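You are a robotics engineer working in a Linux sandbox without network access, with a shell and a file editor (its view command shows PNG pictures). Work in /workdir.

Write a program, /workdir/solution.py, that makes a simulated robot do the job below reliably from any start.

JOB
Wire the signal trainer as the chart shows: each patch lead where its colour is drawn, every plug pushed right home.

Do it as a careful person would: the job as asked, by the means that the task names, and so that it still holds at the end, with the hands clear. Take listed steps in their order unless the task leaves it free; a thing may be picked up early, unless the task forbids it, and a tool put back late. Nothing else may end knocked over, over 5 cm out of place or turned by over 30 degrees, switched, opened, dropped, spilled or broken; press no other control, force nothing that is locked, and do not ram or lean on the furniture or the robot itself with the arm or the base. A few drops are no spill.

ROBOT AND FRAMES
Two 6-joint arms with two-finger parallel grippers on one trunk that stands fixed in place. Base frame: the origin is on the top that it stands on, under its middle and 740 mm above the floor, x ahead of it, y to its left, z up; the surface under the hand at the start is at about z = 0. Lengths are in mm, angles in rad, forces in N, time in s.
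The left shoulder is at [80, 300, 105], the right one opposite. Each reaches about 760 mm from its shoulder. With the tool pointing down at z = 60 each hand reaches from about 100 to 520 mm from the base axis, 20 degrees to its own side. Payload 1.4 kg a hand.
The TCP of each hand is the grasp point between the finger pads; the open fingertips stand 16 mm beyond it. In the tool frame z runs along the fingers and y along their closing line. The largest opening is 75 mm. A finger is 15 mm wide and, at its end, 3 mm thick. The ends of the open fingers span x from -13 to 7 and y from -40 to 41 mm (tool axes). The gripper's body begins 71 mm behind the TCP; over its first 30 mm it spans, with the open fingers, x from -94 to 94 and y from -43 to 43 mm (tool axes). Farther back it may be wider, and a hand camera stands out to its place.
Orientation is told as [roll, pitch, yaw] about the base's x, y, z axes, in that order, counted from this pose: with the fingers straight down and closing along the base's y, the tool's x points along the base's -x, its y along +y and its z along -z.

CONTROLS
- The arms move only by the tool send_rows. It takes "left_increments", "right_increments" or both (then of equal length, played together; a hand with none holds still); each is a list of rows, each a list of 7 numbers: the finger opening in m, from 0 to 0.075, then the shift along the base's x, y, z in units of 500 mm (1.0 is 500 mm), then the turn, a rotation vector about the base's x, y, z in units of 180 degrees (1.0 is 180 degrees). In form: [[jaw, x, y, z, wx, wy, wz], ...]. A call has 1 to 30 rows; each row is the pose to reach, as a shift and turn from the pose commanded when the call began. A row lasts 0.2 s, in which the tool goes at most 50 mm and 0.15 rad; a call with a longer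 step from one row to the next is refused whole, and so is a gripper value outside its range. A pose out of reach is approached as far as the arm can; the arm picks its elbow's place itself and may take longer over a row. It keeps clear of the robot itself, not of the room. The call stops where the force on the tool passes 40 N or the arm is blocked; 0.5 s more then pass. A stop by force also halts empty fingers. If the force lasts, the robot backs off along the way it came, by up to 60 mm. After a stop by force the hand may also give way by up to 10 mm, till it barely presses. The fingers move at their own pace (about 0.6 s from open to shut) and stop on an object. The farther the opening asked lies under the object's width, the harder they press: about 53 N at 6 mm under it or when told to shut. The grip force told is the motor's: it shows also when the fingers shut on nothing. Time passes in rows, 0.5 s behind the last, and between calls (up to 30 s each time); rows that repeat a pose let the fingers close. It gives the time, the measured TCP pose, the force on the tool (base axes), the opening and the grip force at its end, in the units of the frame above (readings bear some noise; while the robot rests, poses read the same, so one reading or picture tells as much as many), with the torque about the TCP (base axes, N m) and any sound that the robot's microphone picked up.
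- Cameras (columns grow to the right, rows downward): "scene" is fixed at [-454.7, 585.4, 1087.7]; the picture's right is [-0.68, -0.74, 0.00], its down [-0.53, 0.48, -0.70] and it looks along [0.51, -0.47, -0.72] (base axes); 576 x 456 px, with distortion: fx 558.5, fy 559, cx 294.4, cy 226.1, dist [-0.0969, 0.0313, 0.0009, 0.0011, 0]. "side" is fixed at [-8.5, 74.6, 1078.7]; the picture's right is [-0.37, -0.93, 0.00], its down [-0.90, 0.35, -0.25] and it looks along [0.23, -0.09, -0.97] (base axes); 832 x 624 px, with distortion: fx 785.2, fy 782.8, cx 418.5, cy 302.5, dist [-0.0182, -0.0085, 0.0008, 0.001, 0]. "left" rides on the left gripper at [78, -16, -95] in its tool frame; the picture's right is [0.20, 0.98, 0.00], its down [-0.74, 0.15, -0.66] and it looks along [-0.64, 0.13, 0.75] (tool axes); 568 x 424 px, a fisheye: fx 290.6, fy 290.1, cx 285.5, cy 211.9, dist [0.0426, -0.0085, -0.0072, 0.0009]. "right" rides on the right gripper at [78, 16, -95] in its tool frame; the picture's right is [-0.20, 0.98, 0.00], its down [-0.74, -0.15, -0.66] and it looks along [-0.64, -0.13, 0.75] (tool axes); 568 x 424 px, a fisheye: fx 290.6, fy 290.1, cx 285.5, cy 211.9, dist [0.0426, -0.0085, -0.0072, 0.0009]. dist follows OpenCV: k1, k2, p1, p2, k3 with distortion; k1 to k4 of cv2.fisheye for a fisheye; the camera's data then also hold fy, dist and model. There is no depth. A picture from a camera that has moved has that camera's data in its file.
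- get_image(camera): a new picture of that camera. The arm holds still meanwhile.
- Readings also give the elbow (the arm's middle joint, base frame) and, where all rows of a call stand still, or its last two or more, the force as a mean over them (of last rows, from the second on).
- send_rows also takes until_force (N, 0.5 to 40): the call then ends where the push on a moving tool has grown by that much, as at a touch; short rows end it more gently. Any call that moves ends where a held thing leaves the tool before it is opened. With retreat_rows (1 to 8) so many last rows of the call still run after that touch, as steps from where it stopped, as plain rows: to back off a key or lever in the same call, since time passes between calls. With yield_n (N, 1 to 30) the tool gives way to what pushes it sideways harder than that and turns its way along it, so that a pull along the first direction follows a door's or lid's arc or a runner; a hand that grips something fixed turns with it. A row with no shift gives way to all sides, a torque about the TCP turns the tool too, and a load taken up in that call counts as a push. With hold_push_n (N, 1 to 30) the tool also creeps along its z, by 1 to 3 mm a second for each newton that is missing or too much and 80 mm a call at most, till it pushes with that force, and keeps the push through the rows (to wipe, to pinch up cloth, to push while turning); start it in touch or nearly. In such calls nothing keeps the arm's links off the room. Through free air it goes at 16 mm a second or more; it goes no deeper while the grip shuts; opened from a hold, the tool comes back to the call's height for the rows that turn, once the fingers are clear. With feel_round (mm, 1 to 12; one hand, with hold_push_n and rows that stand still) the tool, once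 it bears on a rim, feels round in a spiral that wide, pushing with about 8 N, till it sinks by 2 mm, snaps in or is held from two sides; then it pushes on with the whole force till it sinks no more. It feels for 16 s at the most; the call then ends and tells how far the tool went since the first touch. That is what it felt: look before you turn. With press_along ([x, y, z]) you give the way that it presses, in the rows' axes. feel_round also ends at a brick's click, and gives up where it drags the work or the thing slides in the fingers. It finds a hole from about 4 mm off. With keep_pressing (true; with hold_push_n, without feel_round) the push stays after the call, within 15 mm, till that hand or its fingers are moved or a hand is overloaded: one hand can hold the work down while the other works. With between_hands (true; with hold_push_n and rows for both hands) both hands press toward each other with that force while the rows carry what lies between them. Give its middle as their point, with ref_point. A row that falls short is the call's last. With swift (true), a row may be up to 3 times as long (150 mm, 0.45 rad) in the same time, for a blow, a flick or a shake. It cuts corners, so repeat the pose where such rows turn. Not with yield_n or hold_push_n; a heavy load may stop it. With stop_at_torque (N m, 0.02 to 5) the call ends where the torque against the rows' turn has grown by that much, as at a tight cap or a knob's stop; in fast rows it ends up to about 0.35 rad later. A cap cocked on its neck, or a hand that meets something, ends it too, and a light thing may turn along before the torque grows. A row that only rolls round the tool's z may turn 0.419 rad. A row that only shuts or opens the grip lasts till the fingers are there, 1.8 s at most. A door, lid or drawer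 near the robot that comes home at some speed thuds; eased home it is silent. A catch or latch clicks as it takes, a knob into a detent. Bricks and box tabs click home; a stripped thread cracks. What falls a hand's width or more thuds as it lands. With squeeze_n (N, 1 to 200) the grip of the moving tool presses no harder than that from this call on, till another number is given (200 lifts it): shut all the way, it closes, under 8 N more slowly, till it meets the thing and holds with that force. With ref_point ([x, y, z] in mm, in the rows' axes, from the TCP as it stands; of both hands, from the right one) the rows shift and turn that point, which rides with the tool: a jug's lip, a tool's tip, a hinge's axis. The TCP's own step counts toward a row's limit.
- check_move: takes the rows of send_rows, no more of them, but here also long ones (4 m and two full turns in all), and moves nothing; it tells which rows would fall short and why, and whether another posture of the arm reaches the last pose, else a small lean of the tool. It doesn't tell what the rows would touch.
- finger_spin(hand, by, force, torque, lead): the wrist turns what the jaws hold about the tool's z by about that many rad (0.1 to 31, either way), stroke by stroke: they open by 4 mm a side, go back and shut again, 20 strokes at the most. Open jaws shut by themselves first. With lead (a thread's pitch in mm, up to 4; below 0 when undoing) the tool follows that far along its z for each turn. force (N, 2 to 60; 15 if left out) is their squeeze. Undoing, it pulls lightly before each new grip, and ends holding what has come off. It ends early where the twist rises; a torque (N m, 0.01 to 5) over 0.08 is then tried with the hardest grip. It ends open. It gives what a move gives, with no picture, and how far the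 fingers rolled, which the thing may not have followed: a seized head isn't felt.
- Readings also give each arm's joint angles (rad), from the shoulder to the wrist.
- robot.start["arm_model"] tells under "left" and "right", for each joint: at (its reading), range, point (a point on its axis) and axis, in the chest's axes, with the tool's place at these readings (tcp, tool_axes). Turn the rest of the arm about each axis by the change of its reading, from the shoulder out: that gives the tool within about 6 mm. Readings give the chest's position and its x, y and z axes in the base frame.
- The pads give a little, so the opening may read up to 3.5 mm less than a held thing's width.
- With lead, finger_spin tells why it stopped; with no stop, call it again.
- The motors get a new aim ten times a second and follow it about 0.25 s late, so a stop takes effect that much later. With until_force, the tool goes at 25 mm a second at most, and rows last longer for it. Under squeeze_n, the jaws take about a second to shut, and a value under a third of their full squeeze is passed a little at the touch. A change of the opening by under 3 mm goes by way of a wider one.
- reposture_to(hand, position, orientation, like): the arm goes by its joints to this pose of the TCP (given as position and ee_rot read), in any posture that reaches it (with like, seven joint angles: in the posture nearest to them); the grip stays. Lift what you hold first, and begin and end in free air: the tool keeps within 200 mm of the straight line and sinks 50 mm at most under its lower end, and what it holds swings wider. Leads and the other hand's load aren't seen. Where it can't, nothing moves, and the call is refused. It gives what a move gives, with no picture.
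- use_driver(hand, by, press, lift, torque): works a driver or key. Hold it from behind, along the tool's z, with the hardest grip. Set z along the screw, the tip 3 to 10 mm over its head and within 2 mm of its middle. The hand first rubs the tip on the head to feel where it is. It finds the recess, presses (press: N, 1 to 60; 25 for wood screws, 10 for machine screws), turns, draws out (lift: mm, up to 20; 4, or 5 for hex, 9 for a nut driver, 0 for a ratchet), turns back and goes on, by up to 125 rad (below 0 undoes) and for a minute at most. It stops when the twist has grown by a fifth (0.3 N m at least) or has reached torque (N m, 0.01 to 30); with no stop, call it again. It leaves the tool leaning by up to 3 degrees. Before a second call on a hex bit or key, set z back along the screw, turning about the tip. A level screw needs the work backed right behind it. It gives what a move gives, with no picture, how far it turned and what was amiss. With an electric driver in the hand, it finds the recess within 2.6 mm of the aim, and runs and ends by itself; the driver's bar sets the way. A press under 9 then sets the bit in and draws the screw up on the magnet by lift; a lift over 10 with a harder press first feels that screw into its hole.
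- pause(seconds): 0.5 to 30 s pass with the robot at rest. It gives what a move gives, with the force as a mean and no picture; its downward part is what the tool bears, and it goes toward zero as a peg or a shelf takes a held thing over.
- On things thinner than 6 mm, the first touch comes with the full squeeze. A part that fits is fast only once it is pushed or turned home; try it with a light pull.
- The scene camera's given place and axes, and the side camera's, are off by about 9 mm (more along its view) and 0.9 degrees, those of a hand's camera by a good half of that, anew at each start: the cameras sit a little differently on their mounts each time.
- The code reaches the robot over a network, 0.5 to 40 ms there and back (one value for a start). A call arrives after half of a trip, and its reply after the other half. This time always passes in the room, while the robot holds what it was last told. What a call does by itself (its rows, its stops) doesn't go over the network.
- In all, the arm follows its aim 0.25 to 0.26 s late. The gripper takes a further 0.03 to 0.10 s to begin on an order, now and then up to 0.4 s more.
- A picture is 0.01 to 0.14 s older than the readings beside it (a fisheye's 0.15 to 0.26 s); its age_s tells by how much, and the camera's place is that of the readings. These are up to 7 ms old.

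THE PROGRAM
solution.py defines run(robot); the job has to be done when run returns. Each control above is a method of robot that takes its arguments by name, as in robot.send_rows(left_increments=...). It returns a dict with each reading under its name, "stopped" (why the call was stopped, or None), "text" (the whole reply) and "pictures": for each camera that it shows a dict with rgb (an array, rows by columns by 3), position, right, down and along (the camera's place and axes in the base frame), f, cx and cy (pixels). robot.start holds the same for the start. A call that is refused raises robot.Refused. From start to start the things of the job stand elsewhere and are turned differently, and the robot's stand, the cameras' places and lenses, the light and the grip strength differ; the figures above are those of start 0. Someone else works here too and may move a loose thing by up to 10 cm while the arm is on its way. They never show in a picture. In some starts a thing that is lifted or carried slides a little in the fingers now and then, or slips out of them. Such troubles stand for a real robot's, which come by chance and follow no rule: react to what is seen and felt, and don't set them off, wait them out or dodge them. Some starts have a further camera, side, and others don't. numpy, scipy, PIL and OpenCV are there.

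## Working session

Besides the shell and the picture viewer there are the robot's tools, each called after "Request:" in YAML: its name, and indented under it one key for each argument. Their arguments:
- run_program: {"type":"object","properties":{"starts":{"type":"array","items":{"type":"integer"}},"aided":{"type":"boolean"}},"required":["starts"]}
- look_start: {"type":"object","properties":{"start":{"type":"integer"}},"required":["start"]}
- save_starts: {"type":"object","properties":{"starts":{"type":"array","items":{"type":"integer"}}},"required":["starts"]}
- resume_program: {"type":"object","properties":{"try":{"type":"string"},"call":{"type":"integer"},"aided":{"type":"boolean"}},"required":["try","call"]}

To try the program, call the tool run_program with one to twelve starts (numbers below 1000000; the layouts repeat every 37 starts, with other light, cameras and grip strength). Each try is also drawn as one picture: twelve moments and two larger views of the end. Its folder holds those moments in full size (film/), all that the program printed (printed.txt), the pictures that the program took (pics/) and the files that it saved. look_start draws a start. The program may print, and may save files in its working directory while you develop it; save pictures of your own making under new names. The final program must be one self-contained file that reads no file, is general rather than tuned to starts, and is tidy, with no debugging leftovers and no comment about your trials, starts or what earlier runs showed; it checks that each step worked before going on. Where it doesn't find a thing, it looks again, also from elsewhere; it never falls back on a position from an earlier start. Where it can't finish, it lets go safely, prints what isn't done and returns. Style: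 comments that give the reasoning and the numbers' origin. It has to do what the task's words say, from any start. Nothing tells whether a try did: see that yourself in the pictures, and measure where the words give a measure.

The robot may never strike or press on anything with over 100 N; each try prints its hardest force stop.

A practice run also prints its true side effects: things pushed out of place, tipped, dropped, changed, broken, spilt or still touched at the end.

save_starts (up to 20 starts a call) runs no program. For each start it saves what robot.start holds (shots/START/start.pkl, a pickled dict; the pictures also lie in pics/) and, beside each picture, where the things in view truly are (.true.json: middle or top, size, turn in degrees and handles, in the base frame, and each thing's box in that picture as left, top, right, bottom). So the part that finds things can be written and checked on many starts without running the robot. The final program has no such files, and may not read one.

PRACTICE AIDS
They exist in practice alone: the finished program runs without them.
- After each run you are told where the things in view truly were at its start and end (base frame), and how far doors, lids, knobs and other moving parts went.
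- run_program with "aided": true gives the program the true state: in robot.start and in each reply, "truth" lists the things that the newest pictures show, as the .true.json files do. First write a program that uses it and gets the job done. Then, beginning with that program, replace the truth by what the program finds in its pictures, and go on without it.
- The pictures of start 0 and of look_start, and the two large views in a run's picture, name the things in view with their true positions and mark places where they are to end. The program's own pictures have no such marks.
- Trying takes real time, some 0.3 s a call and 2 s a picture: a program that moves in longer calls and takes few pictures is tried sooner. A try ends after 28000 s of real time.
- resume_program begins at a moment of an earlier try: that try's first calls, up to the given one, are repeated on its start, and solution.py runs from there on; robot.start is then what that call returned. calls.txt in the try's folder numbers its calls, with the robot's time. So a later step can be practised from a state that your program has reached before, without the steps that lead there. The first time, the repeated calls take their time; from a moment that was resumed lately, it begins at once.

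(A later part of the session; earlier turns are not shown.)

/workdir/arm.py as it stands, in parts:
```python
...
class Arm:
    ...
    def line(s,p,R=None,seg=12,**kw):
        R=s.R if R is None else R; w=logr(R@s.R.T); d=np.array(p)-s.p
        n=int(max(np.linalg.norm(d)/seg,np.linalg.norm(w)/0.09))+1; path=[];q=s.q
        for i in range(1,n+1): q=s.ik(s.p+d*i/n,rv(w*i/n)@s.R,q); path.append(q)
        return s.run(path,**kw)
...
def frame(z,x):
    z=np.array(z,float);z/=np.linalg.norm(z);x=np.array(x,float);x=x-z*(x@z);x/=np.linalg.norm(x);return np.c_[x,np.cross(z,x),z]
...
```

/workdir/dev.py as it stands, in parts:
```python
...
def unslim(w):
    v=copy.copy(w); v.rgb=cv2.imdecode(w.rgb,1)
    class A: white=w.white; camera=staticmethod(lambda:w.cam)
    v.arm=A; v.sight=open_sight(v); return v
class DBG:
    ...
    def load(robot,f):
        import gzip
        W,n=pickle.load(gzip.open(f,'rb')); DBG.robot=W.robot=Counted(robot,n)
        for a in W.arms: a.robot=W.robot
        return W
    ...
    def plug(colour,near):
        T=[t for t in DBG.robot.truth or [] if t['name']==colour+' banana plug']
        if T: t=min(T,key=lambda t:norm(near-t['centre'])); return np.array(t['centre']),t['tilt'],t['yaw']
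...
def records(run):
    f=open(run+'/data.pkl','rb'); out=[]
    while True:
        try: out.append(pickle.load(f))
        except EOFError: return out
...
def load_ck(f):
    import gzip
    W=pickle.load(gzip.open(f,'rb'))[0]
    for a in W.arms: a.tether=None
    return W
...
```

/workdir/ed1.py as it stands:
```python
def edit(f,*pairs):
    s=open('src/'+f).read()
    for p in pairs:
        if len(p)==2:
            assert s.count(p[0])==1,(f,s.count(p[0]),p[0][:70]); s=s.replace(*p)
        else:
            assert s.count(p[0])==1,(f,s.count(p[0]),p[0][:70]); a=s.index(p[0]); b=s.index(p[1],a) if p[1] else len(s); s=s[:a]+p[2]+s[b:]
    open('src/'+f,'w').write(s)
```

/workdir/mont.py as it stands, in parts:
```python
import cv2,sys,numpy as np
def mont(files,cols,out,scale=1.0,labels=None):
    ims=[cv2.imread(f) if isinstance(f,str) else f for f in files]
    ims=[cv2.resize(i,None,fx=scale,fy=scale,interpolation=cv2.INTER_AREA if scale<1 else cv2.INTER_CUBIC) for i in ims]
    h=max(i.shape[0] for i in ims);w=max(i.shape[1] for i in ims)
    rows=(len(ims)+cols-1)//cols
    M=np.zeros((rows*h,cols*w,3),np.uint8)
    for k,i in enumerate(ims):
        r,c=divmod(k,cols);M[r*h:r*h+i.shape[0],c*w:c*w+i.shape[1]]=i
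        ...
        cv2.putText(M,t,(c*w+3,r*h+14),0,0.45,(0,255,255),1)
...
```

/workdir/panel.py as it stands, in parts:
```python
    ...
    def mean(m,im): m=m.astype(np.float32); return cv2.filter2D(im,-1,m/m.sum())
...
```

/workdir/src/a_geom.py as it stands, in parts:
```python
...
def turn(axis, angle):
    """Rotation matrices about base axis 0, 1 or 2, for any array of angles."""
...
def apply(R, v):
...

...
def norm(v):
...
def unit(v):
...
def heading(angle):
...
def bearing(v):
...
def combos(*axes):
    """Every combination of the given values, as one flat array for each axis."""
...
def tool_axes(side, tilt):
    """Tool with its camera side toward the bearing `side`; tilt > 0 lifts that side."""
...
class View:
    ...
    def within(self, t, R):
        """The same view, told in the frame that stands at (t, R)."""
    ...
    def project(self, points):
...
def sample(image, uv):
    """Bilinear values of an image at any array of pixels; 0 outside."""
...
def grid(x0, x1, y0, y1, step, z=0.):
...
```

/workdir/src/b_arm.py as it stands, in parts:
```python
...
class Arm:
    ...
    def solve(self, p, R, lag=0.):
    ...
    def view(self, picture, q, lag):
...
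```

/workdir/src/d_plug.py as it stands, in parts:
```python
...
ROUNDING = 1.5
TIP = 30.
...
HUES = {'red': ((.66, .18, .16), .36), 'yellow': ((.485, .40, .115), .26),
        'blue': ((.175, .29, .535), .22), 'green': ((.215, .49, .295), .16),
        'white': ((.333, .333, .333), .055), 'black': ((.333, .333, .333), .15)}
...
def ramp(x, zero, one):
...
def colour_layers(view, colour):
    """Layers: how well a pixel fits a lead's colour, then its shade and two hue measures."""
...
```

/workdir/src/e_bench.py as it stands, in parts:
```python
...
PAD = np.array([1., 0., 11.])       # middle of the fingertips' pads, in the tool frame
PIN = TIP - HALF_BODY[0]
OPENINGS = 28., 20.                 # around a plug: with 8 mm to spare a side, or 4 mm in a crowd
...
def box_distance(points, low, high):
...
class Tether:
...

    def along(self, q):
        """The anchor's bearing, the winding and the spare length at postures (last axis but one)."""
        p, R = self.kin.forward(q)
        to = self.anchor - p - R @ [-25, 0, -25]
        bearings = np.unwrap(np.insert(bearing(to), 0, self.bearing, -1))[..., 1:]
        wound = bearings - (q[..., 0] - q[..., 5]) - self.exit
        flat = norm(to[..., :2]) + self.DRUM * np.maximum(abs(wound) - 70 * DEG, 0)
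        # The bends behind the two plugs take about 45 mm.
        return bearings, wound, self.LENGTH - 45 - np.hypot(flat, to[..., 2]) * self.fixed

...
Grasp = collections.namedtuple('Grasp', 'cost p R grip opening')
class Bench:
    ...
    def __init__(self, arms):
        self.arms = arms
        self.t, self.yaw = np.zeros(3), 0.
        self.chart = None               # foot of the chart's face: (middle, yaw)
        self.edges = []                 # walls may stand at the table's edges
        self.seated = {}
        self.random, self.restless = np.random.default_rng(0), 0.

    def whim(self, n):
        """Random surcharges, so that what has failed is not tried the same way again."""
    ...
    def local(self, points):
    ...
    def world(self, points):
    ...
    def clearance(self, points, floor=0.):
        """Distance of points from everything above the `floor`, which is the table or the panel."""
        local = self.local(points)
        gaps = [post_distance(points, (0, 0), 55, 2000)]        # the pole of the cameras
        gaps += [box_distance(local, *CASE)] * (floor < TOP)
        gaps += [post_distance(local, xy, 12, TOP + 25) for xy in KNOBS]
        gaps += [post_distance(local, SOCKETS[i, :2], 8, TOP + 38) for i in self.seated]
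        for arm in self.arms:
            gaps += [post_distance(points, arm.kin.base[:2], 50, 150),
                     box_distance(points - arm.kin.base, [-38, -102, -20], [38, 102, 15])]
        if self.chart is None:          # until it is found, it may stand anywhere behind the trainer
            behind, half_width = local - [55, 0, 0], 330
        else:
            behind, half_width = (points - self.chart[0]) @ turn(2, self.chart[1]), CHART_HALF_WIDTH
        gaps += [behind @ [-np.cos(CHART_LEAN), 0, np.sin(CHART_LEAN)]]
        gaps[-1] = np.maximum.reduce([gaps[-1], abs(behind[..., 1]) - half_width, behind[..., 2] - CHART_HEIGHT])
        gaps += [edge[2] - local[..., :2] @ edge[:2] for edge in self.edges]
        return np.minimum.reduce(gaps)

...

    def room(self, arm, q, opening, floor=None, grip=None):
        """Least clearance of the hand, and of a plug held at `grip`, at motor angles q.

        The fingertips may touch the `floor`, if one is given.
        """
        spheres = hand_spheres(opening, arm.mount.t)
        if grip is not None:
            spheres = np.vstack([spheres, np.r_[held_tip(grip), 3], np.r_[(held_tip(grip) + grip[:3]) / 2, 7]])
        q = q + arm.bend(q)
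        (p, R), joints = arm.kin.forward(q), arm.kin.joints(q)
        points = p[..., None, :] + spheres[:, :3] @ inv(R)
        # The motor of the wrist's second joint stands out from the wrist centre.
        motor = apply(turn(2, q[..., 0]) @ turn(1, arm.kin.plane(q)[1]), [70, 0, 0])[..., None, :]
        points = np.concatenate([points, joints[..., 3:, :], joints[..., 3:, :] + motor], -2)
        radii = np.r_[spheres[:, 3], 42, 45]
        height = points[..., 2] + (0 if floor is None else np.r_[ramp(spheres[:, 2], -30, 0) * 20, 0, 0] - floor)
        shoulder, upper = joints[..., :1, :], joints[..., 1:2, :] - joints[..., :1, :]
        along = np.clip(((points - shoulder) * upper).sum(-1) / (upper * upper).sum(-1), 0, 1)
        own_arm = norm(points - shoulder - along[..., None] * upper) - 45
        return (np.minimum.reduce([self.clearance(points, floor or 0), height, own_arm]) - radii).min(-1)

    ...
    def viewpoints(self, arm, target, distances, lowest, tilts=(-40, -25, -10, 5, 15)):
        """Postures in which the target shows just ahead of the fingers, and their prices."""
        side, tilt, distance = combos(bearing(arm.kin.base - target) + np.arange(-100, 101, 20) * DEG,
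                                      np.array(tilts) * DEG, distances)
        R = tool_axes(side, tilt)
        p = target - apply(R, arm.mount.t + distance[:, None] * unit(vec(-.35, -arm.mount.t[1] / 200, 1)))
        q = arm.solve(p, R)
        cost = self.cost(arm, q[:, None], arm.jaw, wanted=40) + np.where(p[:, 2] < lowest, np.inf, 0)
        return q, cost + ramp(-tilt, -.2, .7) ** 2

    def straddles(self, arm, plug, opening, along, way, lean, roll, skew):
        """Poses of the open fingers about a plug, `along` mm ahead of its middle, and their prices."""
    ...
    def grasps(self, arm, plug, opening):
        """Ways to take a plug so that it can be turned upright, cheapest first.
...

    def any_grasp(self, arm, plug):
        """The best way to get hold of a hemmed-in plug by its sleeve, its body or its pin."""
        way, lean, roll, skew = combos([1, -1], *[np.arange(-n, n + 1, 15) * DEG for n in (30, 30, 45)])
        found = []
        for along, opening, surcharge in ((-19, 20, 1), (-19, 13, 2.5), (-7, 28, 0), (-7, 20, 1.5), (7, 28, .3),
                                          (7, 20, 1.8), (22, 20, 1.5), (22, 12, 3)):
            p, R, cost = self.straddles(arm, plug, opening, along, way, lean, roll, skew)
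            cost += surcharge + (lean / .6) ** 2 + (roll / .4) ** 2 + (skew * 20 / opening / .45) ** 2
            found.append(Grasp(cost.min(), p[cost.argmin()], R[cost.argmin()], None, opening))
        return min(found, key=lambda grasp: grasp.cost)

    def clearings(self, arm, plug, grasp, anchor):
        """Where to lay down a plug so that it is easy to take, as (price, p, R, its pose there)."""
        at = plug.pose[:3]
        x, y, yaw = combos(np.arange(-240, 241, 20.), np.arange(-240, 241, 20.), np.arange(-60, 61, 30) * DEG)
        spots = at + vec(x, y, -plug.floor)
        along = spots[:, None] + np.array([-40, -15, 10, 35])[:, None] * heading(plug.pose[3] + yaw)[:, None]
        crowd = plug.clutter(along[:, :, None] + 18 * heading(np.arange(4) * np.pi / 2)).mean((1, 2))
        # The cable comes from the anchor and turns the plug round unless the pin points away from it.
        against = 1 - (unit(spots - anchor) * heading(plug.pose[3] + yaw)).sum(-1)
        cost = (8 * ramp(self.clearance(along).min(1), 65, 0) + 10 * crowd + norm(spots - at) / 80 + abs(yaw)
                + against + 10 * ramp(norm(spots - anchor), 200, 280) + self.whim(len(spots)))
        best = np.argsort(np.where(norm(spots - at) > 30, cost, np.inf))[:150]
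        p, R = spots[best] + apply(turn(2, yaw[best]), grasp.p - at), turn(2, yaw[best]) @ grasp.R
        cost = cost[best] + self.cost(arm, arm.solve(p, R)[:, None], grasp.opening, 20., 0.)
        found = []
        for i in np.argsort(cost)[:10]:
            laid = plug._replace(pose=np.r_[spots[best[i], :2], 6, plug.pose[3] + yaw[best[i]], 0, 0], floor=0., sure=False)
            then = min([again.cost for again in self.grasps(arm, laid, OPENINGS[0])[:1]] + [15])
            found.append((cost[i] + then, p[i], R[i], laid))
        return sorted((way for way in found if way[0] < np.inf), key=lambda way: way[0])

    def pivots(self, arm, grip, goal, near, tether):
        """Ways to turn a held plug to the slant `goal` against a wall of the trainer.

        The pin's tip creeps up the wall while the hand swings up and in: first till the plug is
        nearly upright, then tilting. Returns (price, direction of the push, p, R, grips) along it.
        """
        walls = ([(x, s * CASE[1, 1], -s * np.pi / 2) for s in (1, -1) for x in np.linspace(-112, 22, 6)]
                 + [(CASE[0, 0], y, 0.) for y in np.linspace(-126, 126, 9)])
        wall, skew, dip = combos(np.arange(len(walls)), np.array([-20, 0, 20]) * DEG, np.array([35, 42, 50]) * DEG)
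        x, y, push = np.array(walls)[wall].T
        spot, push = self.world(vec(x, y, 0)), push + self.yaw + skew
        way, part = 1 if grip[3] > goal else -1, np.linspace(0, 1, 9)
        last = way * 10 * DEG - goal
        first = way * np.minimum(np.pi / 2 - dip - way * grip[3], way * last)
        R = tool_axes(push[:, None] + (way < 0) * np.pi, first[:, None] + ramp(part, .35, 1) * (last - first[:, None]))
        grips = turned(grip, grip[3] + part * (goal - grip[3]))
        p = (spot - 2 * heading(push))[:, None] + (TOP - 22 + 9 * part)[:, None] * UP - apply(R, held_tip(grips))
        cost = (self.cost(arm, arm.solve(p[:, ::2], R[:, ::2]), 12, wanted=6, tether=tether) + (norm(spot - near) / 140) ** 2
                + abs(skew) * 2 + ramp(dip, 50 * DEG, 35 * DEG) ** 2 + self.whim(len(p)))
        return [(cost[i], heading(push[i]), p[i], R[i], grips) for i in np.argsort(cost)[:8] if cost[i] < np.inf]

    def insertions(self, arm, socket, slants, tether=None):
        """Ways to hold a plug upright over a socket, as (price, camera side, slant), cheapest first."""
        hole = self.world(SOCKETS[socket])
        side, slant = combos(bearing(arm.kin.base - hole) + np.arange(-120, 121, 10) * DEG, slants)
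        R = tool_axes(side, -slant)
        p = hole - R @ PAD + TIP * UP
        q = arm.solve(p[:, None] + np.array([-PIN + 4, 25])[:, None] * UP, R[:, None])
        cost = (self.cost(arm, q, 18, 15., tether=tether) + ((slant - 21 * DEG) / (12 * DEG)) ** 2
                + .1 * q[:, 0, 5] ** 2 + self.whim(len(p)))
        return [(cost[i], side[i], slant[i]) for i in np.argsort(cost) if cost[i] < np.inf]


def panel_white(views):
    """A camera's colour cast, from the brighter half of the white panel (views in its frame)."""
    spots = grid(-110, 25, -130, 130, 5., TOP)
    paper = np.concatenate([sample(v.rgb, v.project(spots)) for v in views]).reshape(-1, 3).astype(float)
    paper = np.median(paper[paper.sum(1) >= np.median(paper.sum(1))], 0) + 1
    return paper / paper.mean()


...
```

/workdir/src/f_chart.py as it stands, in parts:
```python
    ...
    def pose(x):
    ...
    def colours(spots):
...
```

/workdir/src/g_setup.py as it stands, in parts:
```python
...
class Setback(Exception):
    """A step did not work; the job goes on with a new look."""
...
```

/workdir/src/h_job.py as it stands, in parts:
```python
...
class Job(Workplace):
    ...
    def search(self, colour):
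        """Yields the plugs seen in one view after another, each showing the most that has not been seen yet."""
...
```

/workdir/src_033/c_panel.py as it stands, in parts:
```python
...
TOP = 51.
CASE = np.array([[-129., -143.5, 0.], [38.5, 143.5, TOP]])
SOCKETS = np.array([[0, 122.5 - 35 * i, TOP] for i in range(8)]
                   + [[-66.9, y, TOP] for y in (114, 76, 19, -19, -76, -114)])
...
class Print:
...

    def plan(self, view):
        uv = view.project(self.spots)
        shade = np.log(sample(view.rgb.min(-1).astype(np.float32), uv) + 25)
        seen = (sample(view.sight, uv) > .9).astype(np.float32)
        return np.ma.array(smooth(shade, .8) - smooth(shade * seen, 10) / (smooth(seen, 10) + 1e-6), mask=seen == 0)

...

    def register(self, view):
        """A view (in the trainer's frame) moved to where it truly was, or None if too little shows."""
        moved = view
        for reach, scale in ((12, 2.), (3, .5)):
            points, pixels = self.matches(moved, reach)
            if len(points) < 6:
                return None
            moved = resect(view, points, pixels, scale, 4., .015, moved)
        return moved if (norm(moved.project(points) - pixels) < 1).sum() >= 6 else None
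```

```bash
cd /workdir && cat > t40.py <<'E'
from dev import *
import sys
# registered views with seated plugs and their true state
out=[]
for run in sys.argv[1:]:
  for d in sorted(glob.glob(f'runs/{run}_start*'),key=lambda d:int(d.split('start')[1])):
    s=int(d.split('start')[1]); cks=sorted(glob.glob(d+'/ck_*.pkl'))
    if not cks: continue
    W=load_ck(cks[0]); R=[r for r in records(d) if r[1]=='view' and r[6]]
    for i,r in enumerate(R):
        if i%2 and i<len(R)-7: continue
        v=unslim(r[2]); loc=W.print.register(v.within(r[3],turn(2,r[4])))
        if loc is None: continue
        T={}
        for k,c in r[6].items():
            hole=SOCKETS[k]@turn(2,r[4]).T+r[3]
            t=[x for x in v.truth or [] if x['name']==c+' banana plug' and norm((hole-x['centre'])[:2])<14 and x['centre'][2]>55]
            T[k]=(c,t[0]['centre'][2],t[0]['yaw']*DEG-r[4]) if t else (c,None,None)
        out.append(dict(run=run,start=s,call=r[0],view=r[2],t=loc.t,R=loc.R,plugs=T,end=len(R)-i))
pickle.dump(out,open('seats.pkl','wb')); print(len(out))
E
time python3 t40.py 036
```

```text
382
real	1m2.122s
user	0m56.610s
sys	0m6.173s
```

```bash
cd /workdir && cat >> src/d_plug.py <<'E'


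# How far a plug may stand proud of its socket (mm), and how it may be turned in it.
RISES, TWISTS = np.arange(-.5, 7.1, .25), np.arange(0, 90, 5) * DEG
COLLAR_HEIGHT = 1.3


def seat_fit(view, socket, colour):
    """How plainly a plug's lower edge shows against the socket's collar, for each twist and rise.

    The view is told in the trainer's frame. Where collar and plug have one colour, the collar
    is the darker, as it lies in the plug's shadow.
    """
    collar = {'r': 'red', 'g': 'green', 'y': 'yellow', 'k': 'black'}[COLLARS[socket]]
    layers = np.dstack([colour_layers(view, colour)[..., :2], np.maximum(
        *[colour_layers(view, c)[..., 0] for c in (collar, 'black')]), view.sight])
    ray = unit(SOCKETS[socket] - view.t)
    face = (TWISTS[:, None] + np.arange(4) * np.pi / 2)[:, None, :, None]
    out, along = heading(face), heading(face + np.pi / 2)
    below = unit(np.cross(along, ray))
    below *= np.sign((below * (out - UP)).sum(-1, keepdims=True))
    edge = (SOCKETS[socket] + (6 - ROUNDING) * out + np.linspace(-3.6, 3.6, 7)[:, None] * along + ROUNDING * below
            + (COLLAR_HEIGHT + ROUNDING + RISES)[:, None, None, None] * UP)
    blur = max(.6, 1.2 * norm(SOCKETS[socket] - view.t) / view.focal[0])
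    body, inside, outside = (sample(layers, view.project(p)) for p in (edge + 4 * UP, edge - blur * below, edge + blur * below))
    step = ((inside - outside)[..., 1] / .4 if collar == colour else 1.5 * (inside - outside)[..., 0])
    beyond = edge + blur * below
    on_collar = ramp(norm(beyond + ray * (TOP + COLLAR_HEIGHT - beyond[..., 2:]) / ray[2] - SOCKETS[socket]), 7.6, 6.6)
    weight = ramp(-out @ unit(ray * [1, 1, 0]), .3, 1) * on_collar * body[..., 0] * outside[..., 3]
    return (np.tanh(step) * weight * (.2 + .8 * outside[..., 2])).mean(-1).sum(-1)
E
cat > t41.py <<'E'
from dev import *
import sys
H=pickle.load(open('homes.pkl','rb')); rows=collections.defaultdict(list)
for h in H:
    v=unslim(h['view']).at(h['t'],h['R']); S=seat_fit(v,h['socket'],h['colour'])
    tw=bearing(h['tool'][1][:,1]); S=S*(.5+.5*np.cos(4*(TWISTS-tw)))[:,None]
    i,j=np.unravel_index(S.argmax(),S.shape)
    rows[h['socket']].append('%.1f/%d%s'%(RISES[j],S.max()*10,'*%d'%h['z'] if h['z'] and h['z']>60 else ''))
for k in sorted(rows): print(k,' '.join(rows[k]))
E
python3 t41.py
```

```text
0 0.0/7 0.5/7 0.5/7 0.5/5 2.8/9*63 0.5/7 0.5/6 2.8/1*63 0.8/8 0.8/6
2 -0.2/4 3.8/8 0.8/4 0.8/8 1.5/9 0.2/3 -0.2/3 3.5/6 3.2/5 2.8/5 0.2/7
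3 1.0/6 0.5/3 0.0/7 1.0/7 2.2/0*61 0.0/6 1.8/9*61 1.5/9 1.0/7 0.2/4 0.8/8
5 0.8/0
6 -0.5/0 -0.5/1 -0.2/0 -0.5/0 -0.5/0 -0.5/1 0.0/6 -0.2/2
7 0.5/8 0.8/0 0.5/9 0.5/9 0.0/6 0.5/8 0.5/8 0.5/8 0.0/7
8 0.0/6 -0.5/2 0.2/7 -0.2/5 0.0/6 0.5/7 -0.2/5 0.2/5 -0.2/5 0.0/2 0.8/3 0.5/8
9 0.8/4 -0.5/1 -0.2/1 -0.2/3 -0.2/1 0.0/1 -0.2/3 0.8/1*61 7.0/0 2.2/1
10 1.2/7 0.5/7 0.5/6 0.5/8 0.5/7 0.5/6 0.0/5 0.8/4 -0.2/3
11 -0.2/4 -0.5/0 -0.2/3 -0.5/1 0.0/6 -0.2/4 -0.5/1 -0.2/3 -0.2/0 0.0/1 -0.2/4 -0.2/4
12 0.8/2 0.2/4 0.5/5 1.0/5 5.8/0
13 0.2/7 0.8/9 0.5/9 0.2/8 1.0/8 1.0/8 0.5/8
```

```bash
cd /workdir && cat > t42.py <<'E'
from dev import *
H=pickle.load(open('homes.pkl','rb'))
groups=[(0,),(2,),(3,),(10,),(7,13),(6,9),(8,11),(5,12)]
im=np.full((560,1400,3),255,np.uint8)
for gi,g in enumerate(groups):
  ox,oy=gi%4*350,gi//4*280
  for z in range(-4,9): cv2.line(im,(ox+int((z+4)*28),oy),(ox+int((z+4)*28),oy+270),(150,150,150) if z==0 else (225,225,225))
  cv2.putText(im,str(g),(ox+250,oy+20),0,.5,(0,0,0))
  for h in H:
    if h['socket'] not in g: continue
    v=unslim(h['view']).at(h['t'],h['R']); S=SOCKETS[h['socket']]; y=unit(h['tool'][1][:,1]*[1,1,0]); x=np.cross(y,UP); x*=np.sign(x@(v.t-S))
    ray=unit(S-v.t); b=unit(np.cross(y,ray)); b*=np.sign(b@(x-UP)); z=np.arange(-4,8,.1)
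    P=S+4.5*x+1.5*b+np.linspace(-3,3,9)[:,None]*y+(2.8+z)[:,None,None]*UP
    f=sample(np.log(v.rgb.astype(np.float32).mean(-1)+3),v.project(P)).mean(1); f-=f[(z>5)].mean()
    col=(0,0,255) if h['z'] and h['z']>60 else tuple(int(c) for c in np.random.randint(0,170,3)*[1,1,0])
    cv2.polylines(im,[np.c_[ox+(z+4)*28,oy+120-np.clip(f,-1.2,.9)*120].astype(np.int32)],False,col,1,cv2.LINE_AA)
cv2.imwrite('v/a.png',im)
E
python3 t42.py
```

```text
(no output)
```

View /workdir/v/a.png

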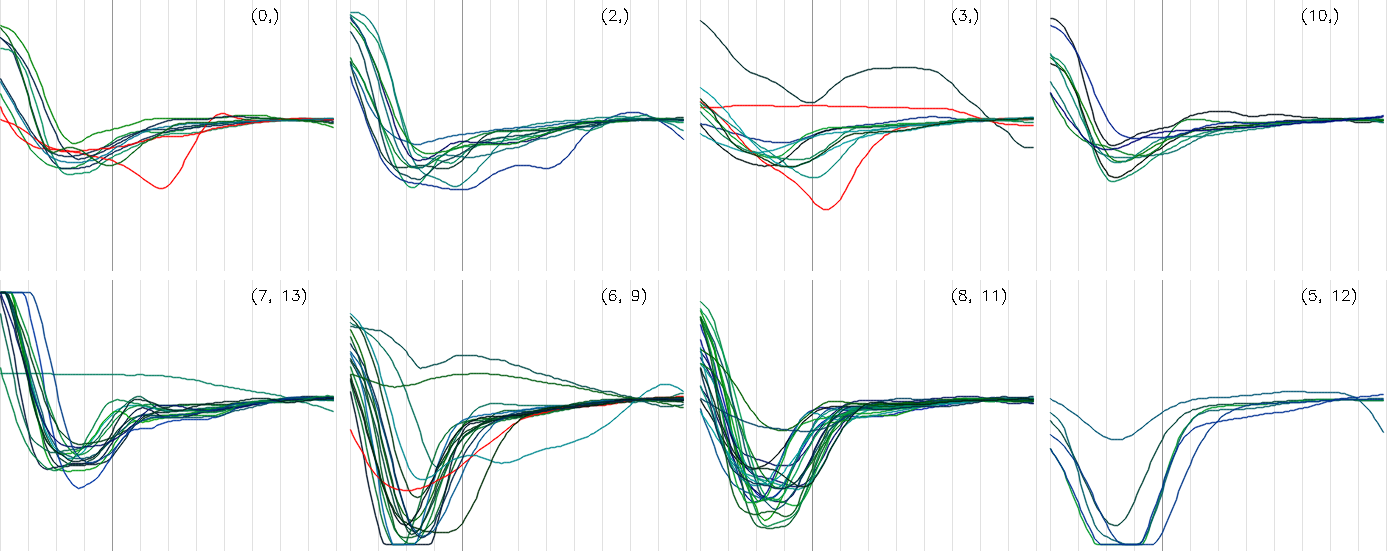

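```bash
cd /workdir && python3 - <<'E'
from ed1 import edit
edit('d_plug.py',('# How far a plug may stand proud',None,'''# How far a plug may stand proud of its socket (mm), and how it may be turned in it.
RISES, TWISTS = np.arange(-1, 7.1, .25), np.arange(0, 90, 5) * DEG
COLLAR_HEIGHT = 1.3


def seat_fit(view, layers, socket, colour):
    """How plainly a plug's lower edge shows over the socket's collar, for each twist and rise.

    The view is told in the trainer's frame, with the layers of all colours. Whatever its colour,
    the collar is darker than the plug, in whose shadow it lies.
    """
    others = [layers[c][..., 0] for c in ('red', 'green', 'yellow', 'blue') if c != colour and c[0] != COLLARS[socket]]
    layers = np.dstack([layers[colour][..., :2], (1 - np.max(others, 0)) * view.sight])
    ray = unit(SOCKETS[socket] - view.t)
    face = (TWISTS[:, None] + np.arange(4) * np.pi / 2)[:, None, :, None]
    out, along = heading(face), heading(face + np.pi / 2)
    below = unit(np.cross(along, ray))
    below *= np.sign((below * (out - UP)).sum(-1, keepdims=True))
    edge = (SOCKETS[socket] + (6 - ROUNDING) * out + np.linspace(-3.6, 3.6, 7)[:, None] * along + ROUNDING * below
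            + (COLLAR_HEIGHT + ROUNDING + RISES)[:, None, None, None] * UP)
    below = below * max(.6, 1.2 * norm(SOCKETS[socket] - view.t) / view.focal[0])
    body, inside, outside = (sample(layers, view.project(p)) for p in (edge + 4 * UP, edge - below, edge + below))
    weight = ramp(-out @ unit(ray * [1, 1, 0]), .3, 1) * body[..., 0] * outside[..., 2]
    return (np.tanh(np.maximum(inside - outside, 0)[..., 1]) * weight).mean(-1).sum(-1)
'''))
E
cat > t41.py <<'E'
from dev import *
import sys
if not os.path.exists('seatfits.pkl') or len(sys.argv)>1:
  out=[]
  for h in pickle.load(open('seats.pkl','rb')):
    v=unslim(h['view']).at(h['t'],h['R']); L={c:colour_layers(v,c) for c in HUES}
    for k,(c,z,yaw) in h['plugs'].items():
        if sample(v.sight,v.project(SOCKETS[k][None]))[0]>.5: out.append(dict(start=h['start'],call=h['call'],end=h['end'],k=k,c=c,z=z,yaw=yaw,S=seat_fit(v,L,k,c),d=norm(v.t-SOCKETS[k]),el=np.arcsin(unit(v.t-SOCKETS[k])[2])/DEG))
  pickle.dump(out,open('seatfits.pkl','wb'))
out=pickle.load(open('seatfits.pkl','rb'))
rows=[]
for o in out:
    S=o['S']
    if o['yaw'] is not None: S=S*(.5+.5*np.cos(4*(TWISTS-o['yaw'])))[:,None]
    i,j=np.unravel_index(S.argmax(),S.shape); rows.append((o['k'],o['z'] or (60 if o['c']=='black' else 0),RISES[j],S.max(),o['d'],o['el']))
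A=np.array(rows); print(len(A))
for k in sorted(set(A[:,0])):
    a=A[(A[:,0]==k)&(A[:,1]==60)&(A[:,4]<260)]; g=a[a[:,3]>.25]
    if len(g): print(int(k),len(a),len(g),np.percentile(g[:,2],[2,10,25,50,75,90,98]),'sc',np.median(g[:,3]).round(2),'false',(g[:,2]>1.3).sum())
for lo,hi in((20,35),(35,45),(45,55),(55,65),(65,90)):
    a=A[(A[:,5]>lo)&(A[:,5]<hi)&(A[:,1]==60)&(A[:,4]<260)]; g=a[a[:,3]>.25]; print('el',lo,len(a),len(g),np.percentile(g[:,2],[2,10,25,50,75,90,98]) if len(g) else '')
for z in (61,62,63): print(z,' '.join('%d:%.1f/%d@%d'%(a[0],a[2],a[3]*10,a[5]) for a in A[(A[:,1]==z)&(A[:,4]<260)]))
E
python3 t41.py 1
```

```text
1249
0 41 19 [-0.4 -0.   0.2  0.5  0.8  1.   1.2] sc 0.48 false 0
2 120 86 [-0.5 -0.2  0.   0.   0.7  1.2  2.6] sc 0.55 false 8
3 64 37 [-0.1  0.   0.   0.2  0.8  0.9  3. ] sc 0.42 false 2
5 7 6 [0.8 0.8 0.8 0.9 1.2 2.4 3.3] sc 0.51 false 1
6 56 52 [-0.5 -0.2  0.   0.2  1.   1.7  2.5] sc 0.81 false 10
7 53 47 [-1.  -0.1  0.4  0.5  1.1  1.8  3.1] sc 0.62 false 10
8 113 111 [-0.5 -0.2  0.   0.   0.5  1.   3. ] sc 0.83 false 10
9 37 29 [-0.2 -0.2  0.   0.2  1.   2.   4.9] sc 0.71 false 7
10 69 39 [-0.3 -0.2  0.   0.   0.5  0.6  1.6] sc 0.42 false 2
11 184 174 [-0.5 -0.2  0.   0.2  0.5  1.   2.8] sc 0.78 false 11
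12 33 25 [-0.2 -0.1  0.8  1.2  2.2  2.7  3.3] sc 0.65 false 11
13 38 36 [-0.5 -0.2  0.   0.5  1.   2.1  4.7] sc 0.64 false 7
el 20 185 130 [-0.2 -0.2  0.   0.2  0.5  1.2  4.5]
el 35 258 216 [-0.5 -0.2  0.   0.2  0.5  0.8  1.2]
el 45 164 138 [-0.5 -0.2  0.   0.   0.5  1.   1.8]
el 55 117 102 [-0.5 -0.2  0.   0.5  1.   1.8  3.8]
el 65 73 60 [-0.9  0.   0.8  1.8  2.5  3.   5. ]
61 3:0.8/7@35 3:1.0/1@26 3:0.8/5@38 3:7.0/1@34 3:0.8/5@35 3:2.5/3@71 8:5.2/3@81 8:1.5/6@62 8:1.0/9@56 8:2.2/7@63 9:3.5/5@59 8:0.8/3@34 8:1.0/5@35 8:1.0/4@35 8:1.2/5@36 8:1.2/5@35 8:1.2/5@35 8:1.5/5@35
62 5:4.0/4@54 5:4.2/3@48 5:2.0/7@64 3:2.0/5@31 3:2.2/4@33 3:6.5/2@27 3:2.0/5@41 3:0.2/2@73 3:2.2/5@37 3:2.2/5@35 3:2.8/6@47 3:2.5/0@49 3:1.0/3@73 3:2.8/5@44 9:0.0/3@39 9:1.8/6@40 9:1.8/7@41 9:2.0/7@41 9:1.8/5@41 9:1.8/3@40 9:1.2/3@40
63 0:2.8/5@54 0:2.0/3@48 0:3.5/2@67 0:3.0/7@58 3:2.5/4@43 3:3.0/4@43 3:2.8/2@32 3:3.0/2@50 3:2.2/4@49
```

```bash
cd /workdir && cp -r src old036 && python3 - <<'E'
from ed1 import edit
# ---- panel: wide search for a trainer that has moved
edit('c_panel.py',
('''    def plan(self, view):
        uv = view.project(self.spots)
''','''    def plan(self, view, spots=None):
        uv = view.project(self.spots if spots is None else spots)
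'''),
('''    def register(self, view):''','''    def search(self, view, reach=120):
        """The view moved over the panel, by up to `reach` mm and 24 degrees, to where the print fits best."""
        def coarse(plan):
            return cv2.resize(np.clip(plan, -.4, .1).astype(np.float32), None, fx=.25, fy=.25, interpolation=cv2.INTER_AREA)
        low, high = self.spots[0, 0] - reach, self.spots[-1, -1] + reach
        plan, ink = coarse(self.plan(view, grid(low[0], high[0], low[1], high[1], self.STEP, TOP)).filled(0)), coarse(self.ink)
        fits, step = [], 4 * self.STEP
        for yaw in np.arange(-24, 24.1, 1.5) * DEG:
            spots = grid(low[0], high[0], low[1], high[1], step) @ turn(2, yaw).T
            score = cv2.matchTemplate(sample(plan, (spots - low)[..., 1::-1] / step), ink - ink.mean(), cv2.TM_CCORR)
            fits.append((score.max(), yaw, np.unravel_index(score.argmax(), score.shape)))
        _, yaw, shift = max(fits)
        return view.within(turn(2, yaw) @ vec(*np.multiply(shift, step) - reach, 0), turn(2, yaw))

    def register(self, view):'''))
edit('d_plug.py',
('''    The view is told in the trainer's frame, with the layers of all colours. Whatever its colour,
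    the collar is darker than the plug, in whose shadow it lies.
''','''    The view is told in the trainer's frame, with the layers of all colours. Whatever its colour,
    the collar is darker than the plug, in whose shadow it lies. From 28 to 55 degrees above the
    panel, this tells the rise to 0.5 mm; other views count for nothing.
'''),
('''    return (np.tanh(np.maximum(inside - outside, 0)[..., 1]) * weight).mean(-1).sum(-1)
''','''    telling = ramp(abs(np.arcsin(-ray[2]) - 41 * DEG), 18 * DEG, 12 * DEG) * (norm(SOCKETS[socket] - view.t) < 280)
    return (np.tanh(np.maximum(inside - outside, 0)[..., 1]) * weight).mean(-1).sum(-1) * telling


def seat_of(fit, twist):
    """(plainness, twist, rise) of the best fit; a plug seldom turns from the twist it was left at."""
    fit = fit * (.7 + .3 * np.cos(4 * (TWISTS - twist)))[:, None]
    i, j = np.unravel_index(fit.argmax(), fit.shape)
    return fit[i, j], TWISTS[i], RISES[j]
'''),
('''COLLAR_HEIGHT = 1.3
''','''COLLAR_HEIGHT = 1.3
PROUD = 1.4                         # a plug that is home measures up to 1 mm, one on a cable 1.8 to 3.5
'''))
edit('e_bench.py',
('''        self.seated = {}
''','''        self.seated = {}                # socket: colour
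        self.twists = {}                # socket: bearing of a side of its plug, in the trainer's frame
'''),
("edge[2] - local[..., :2] @ edge[:2] for","edge[2] - points[..., :2] @ edge[:2] for"),
('''    def room(self, arm, q, opening''','''    def thicket(self, points):
        """0 to 1: whether seated leads may arch up to these points; they stand 100 to 145 mm high."""
        beside = box_distance(self.local(points) * [1, 1, 0] + UP, *CASE)
        return bool(self.seated) * ramp(beside, 70, 30) * ramp(points[..., 2], 150, 120)

    def room(self, arm, q, opening'''),
('''        return q, cost + ramp(-tilt, -.2, .7) ** 2
''','''        return q, cost + ramp(-tilt, -.2, .7) ** 2 + 3 * self.thicket(p + R @ PAD)
'''),
('''    def any_grasp(self, arm, plug):''','''    def pivots(self''','''    def any_grasp(self, arm, plug):
        """The best way to get hold of a hemmed-in plug by its sleeve or its body."""
        way, lean, roll, skew = combos([1, -1], *[np.arange(-n, n + 1, 15) * DEG for n in (30, 30, 45)])
        found = []
        for along, opening, surcharge in ((-19, 20, 1), (-19, 13, 2.5), (-7, 28, 0), (-7, 20, 1.5), (-7, 15, 4),
                                          (7, 28, .3), (7, 20, 1.8), (7, 15, 4)):
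            p, R, cost = self.straddles(arm, plug, opening, along, way, lean, roll, skew)
            cost += surcharge + (lean / .6) ** 2 + (roll / .4) ** 2 + (skew * 20 / opening / .45) ** 2
            found.append(Grasp(cost.min(), p[cost.argmin()], R[cost.argmin()], None, opening))
        return min(found, key=lambda grasp: grasp.cost)

    def crowding(self, points, clutter, takers):
        """Price of leaving a plug on the points (last axis but one), for one of these arms to take it."""
        crowd = clutter(points[..., None, :] + 18 * heading(np.arange(4) * np.pi / 2)).mean((-1, -2))
        reach = np.min([abs(norm(points.mean(-2) - arm.kin.base) - 330) for arm in takers], 0)
        return 8 * ramp(self.clearance(points).min(-1), 65, 0) + 10 * crowd + 10 * ramp(reach, 110, 250)

    def clearings(self, arm, plug, grasp, anchor, takers):
        """Where to lay down a plug so that it is easy to take, as (price, p, R, its pose there)."""
        at = plug.pose[:3]
        x, y, yaw = combos(np.arange(-240, 241, 20.), np.arange(-240, 241, 20.), np.arange(-60, 61, 30) * DEG)
        spots = at + vec(x, y, -plug.floor)
        along = spots[:, None] + np.array([-40, -15, 10, 35])[:, None] * heading(plug.pose[3] + yaw)[:, None]
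        # The cable comes from the anchor and turns the plug round unless the pin points away from it.
        against = 1 - (unit(spots - anchor) * heading(plug.pose[3] + yaw)).sum(-1)
        cost = (self.crowding(along, plug.clutter, takers) + norm(spots - at) / 80 + abs(yaw)
                + against + 10 * ramp(norm(spots - anchor), 200, 280) + self.whim(len(spots)))
        best = np.argsort(np.where(norm(spots - at) > 30, cost, np.inf))[:150]
        p, R = spots[best] + apply(turn(2, yaw[best]), grasp.p - at), turn(2, yaw[best]) @ grasp.R
        cost = cost[best] + self.cost(arm, arm.solve(p, R)[:, None], grasp.opening, 20., 0.)
        found = []
        for i in np.argsort(cost)[:10]:
            laid = plug._replace(pose=np.r_[spots[best[i], :2], 6, plug.pose[3] + yaw[best[i]], 0, 0], floor=0., sure=False)
            then = min([again.cost for taker in takers for again in self.grasps(taker, laid, OPENINGS[0])[:1]] + [15])
            found.append((cost[i] + then, p[i], R[i], laid))
        return sorted((way for way in found if way[0] < np.inf), key=lambda way: way[0])

    def open_spot(self, arm, socket, clutter, takers):
        """A free place on the table that an arm reaches, within a lead's length of a socket."""
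        hole = self.world(SOCKETS[socket]) * [1, 1, 0]
        spots = hole + grid(-260, 261, -260, 261, 20.).reshape(-1, 3)
        around = spots[:, None] + 30 * heading(np.arange(6) * np.pi / 3) + 6 * UP
        return spots[np.argmin(self.crowding(around, clutter, takers) + self.crowding(around, clutter, [arm])
                               + 20 * ramp(norm(spots - hole), 190, 270) + self.whim(len(spots)))]

    def over(self, arm, spot, heights, near):
        """The easiest posture that holds the hand over a spot at one of these heights, the first preferred."""
        side, tilt, rank = combos(np.arange(12) * np.pi / 6, np.arange(-75, 76, 15) * DEG, np.arange(len(heights)))
        q = arm.solve(spot * [1, 1, 0] + np.array(heights)[rank, None] * UP, tool_axes(side, tilt))
        cost = self.cost(arm, q[:, None], 12, 30.) + 2 * rank + norm((q - near)[:, 3:])
        if cost.min() == np.inf:
            raise Setback('the hand cannot be held over a free place')
        return q[cost.argmin()]

'''),
('''    def insertions(self, arm, socket, slants, tether=None):''','''def panel_white''','''    def insertions(self, arm, socket, slants, tether=None, sides=None, opening=18):
        """Ways to hold a plug upright over a socket, as (price, camera side, slant), cheapest first."""
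        hole = self.world(SOCKETS[socket])
        side, slant = combos(bearing(arm.kin.base - hole) + np.arange(-120, 121, 10) * DEG if sides is None else sides, slants)
        R = tool_axes(side, -slant)
        p = hole - R @ PAD + TIP * UP
        q = arm.solve(p[:, None] + np.array([-PIN + 4, 25])[:, None] * UP, R[:, None])
        cost = (self.cost(arm, q, opening, 15., tether=tether) + ((slant - 21 * DEG) / (12 * DEG)) ** 2
                + .1 * q[:, 0, 5] ** 2 + self.whim(len(p)))
        return [(cost[i], side[i], slant[i]) for i in np.argsort(cost) if cost[i] < np.inf]

    def slant_for(self, arm, socket):
        """The best slant for an arm at a socket, such that 5 degrees more or less will do as well; or None."""
        ways = self.insertions(arm, socket, np.arange(5, 36, 5) * DEG)
        slants = {round(slant / DEG) for _, _, slant in ways}
        return next((slant for _, _, slant in ways if {round(slant / DEG) + d for d in (-5, 5)} <= slants), None)


'''),
('''    def along(self, q):''','''    def along(self, q):'''))
E
cat ed1.py; cat > t43.py <<'E'
from dev import *
# slants available for each arm and socket
for s in (0,1,5,10,16,21,3,7,9,13,19,24):
    W=load_ck(sorted(glob.glob(f'runs/036_start{s}/ck_*.pkl'))[0]); b=W.bench; b.edges=[]; b.seated={}; b.restless=0
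    print(s,' | '.join(a.hand[0]+' '+' '.join('--' if (x:=b.slant_for(a,k)) is None else '%d'%round(x/DEG) for k in range(14)) for a in W.workers))
# a moved trainer is found again
W=load_ck('runs/036_start5/ck_282.pkl'); b=W.bench
for r in [r for r in records('runs/036_start5') if r[1]=='view' and r[0] in(99,288,291,545,575,585,660)]:
    v=unslim(r[2]); t0=time.time(); p=W.print.register(W.print.search(v.within(b.t,b.R)))
    if p is None: print(r[0],None); continue
    R=v.R@p.R.T; print(r[0],v.t+R@(CASE.mean(0)*[1,1,2]-p.t)-b.world(CASE.mean(0)*[1,1,2]),round((bearing(R[:,0])-b.yaw)/DEG,1),round(time.time()-t0,1))
E
python3 t43.py
```

```text
def edit(f,*pairs):
    s=open('src/'+f).read()
    for p in pairs:
        if len(p)==2:
            assert s.count(p[0])==1,(f,s.count(p[0]),p[0][:70]); s=s.replace(*p)
        else:
            assert s.count(p[0])==1,(f,s.count(p[0]),p[0][:70]); a=s.index(p[0]); b=s.index(p[1],a) if p[1] else len(s); s=s[:a]+p[2]+s[b:]
    open('src/'+f,'w').write(s)
0 l 20 20 20 20 20 30 -- -- 20 20 20 20 25 30 | r 25 20 20 20 20 20 20 20 20 20 20 20 20 20
1 l 20 20 20 25 30 -- -- -- 20 20 20 20 30 -- | r 30 25 20 20 20 20 20 20 20 20 20 20 20 20
5 l 20 20 20 20 30 -- -- -- 20 20 20 20 30 -- | r 30 25 20 20 20 20 20 20 20 20 20 20 20 20
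10 l 20 20 20 20 20 20 20 25 20 20 20 20 20 20 | r 30 20 20 20 20 20 20 20 20 20 20 20 20 20
16 l 20 20 20 20 25 30 -- -- 20 20 20 20 30 -- | r 30 25 20 20 20 20 20 20 20 20 20 20 20 20
21 l 20 20 20 20 20 20 20 25 20 20 20 20 20 20 | r 30 25 20 20 20 20 20 20 20 20 20 20 20 20
3 r 20 20 20 20 20 20 20 20 20 20 20 20 20 20
7 r 20 20 20 20 20 20 20 20 20 20 20 20 20 20
9 r 20 20 20 20 20 20 20 20 20 20 20 20 20 20
13 r 20 20 20 20 20 20 20 20 20 20 20 20 20 20
19 r 20 20 20 20 20 20 20 20 20 20 20 20 20 20
24 r 20 20 20 20 20 20 20 20 20 20 20 20 20 20
99 None
288 [-12.9  23.8  -0.9] 3.9 0.4
291 [-10.5  85.2   0.1] 10.7 0.4
545 [-8.2 83.9 -2. ] 10.1 0.4
575 [-10.5  82.7  -1.4] 9.9 0.4
585 [-8.  84.7 -2.2] 10.3 0.5
660 [-9.1 84.7 -1.9] 9.9 0.4
```

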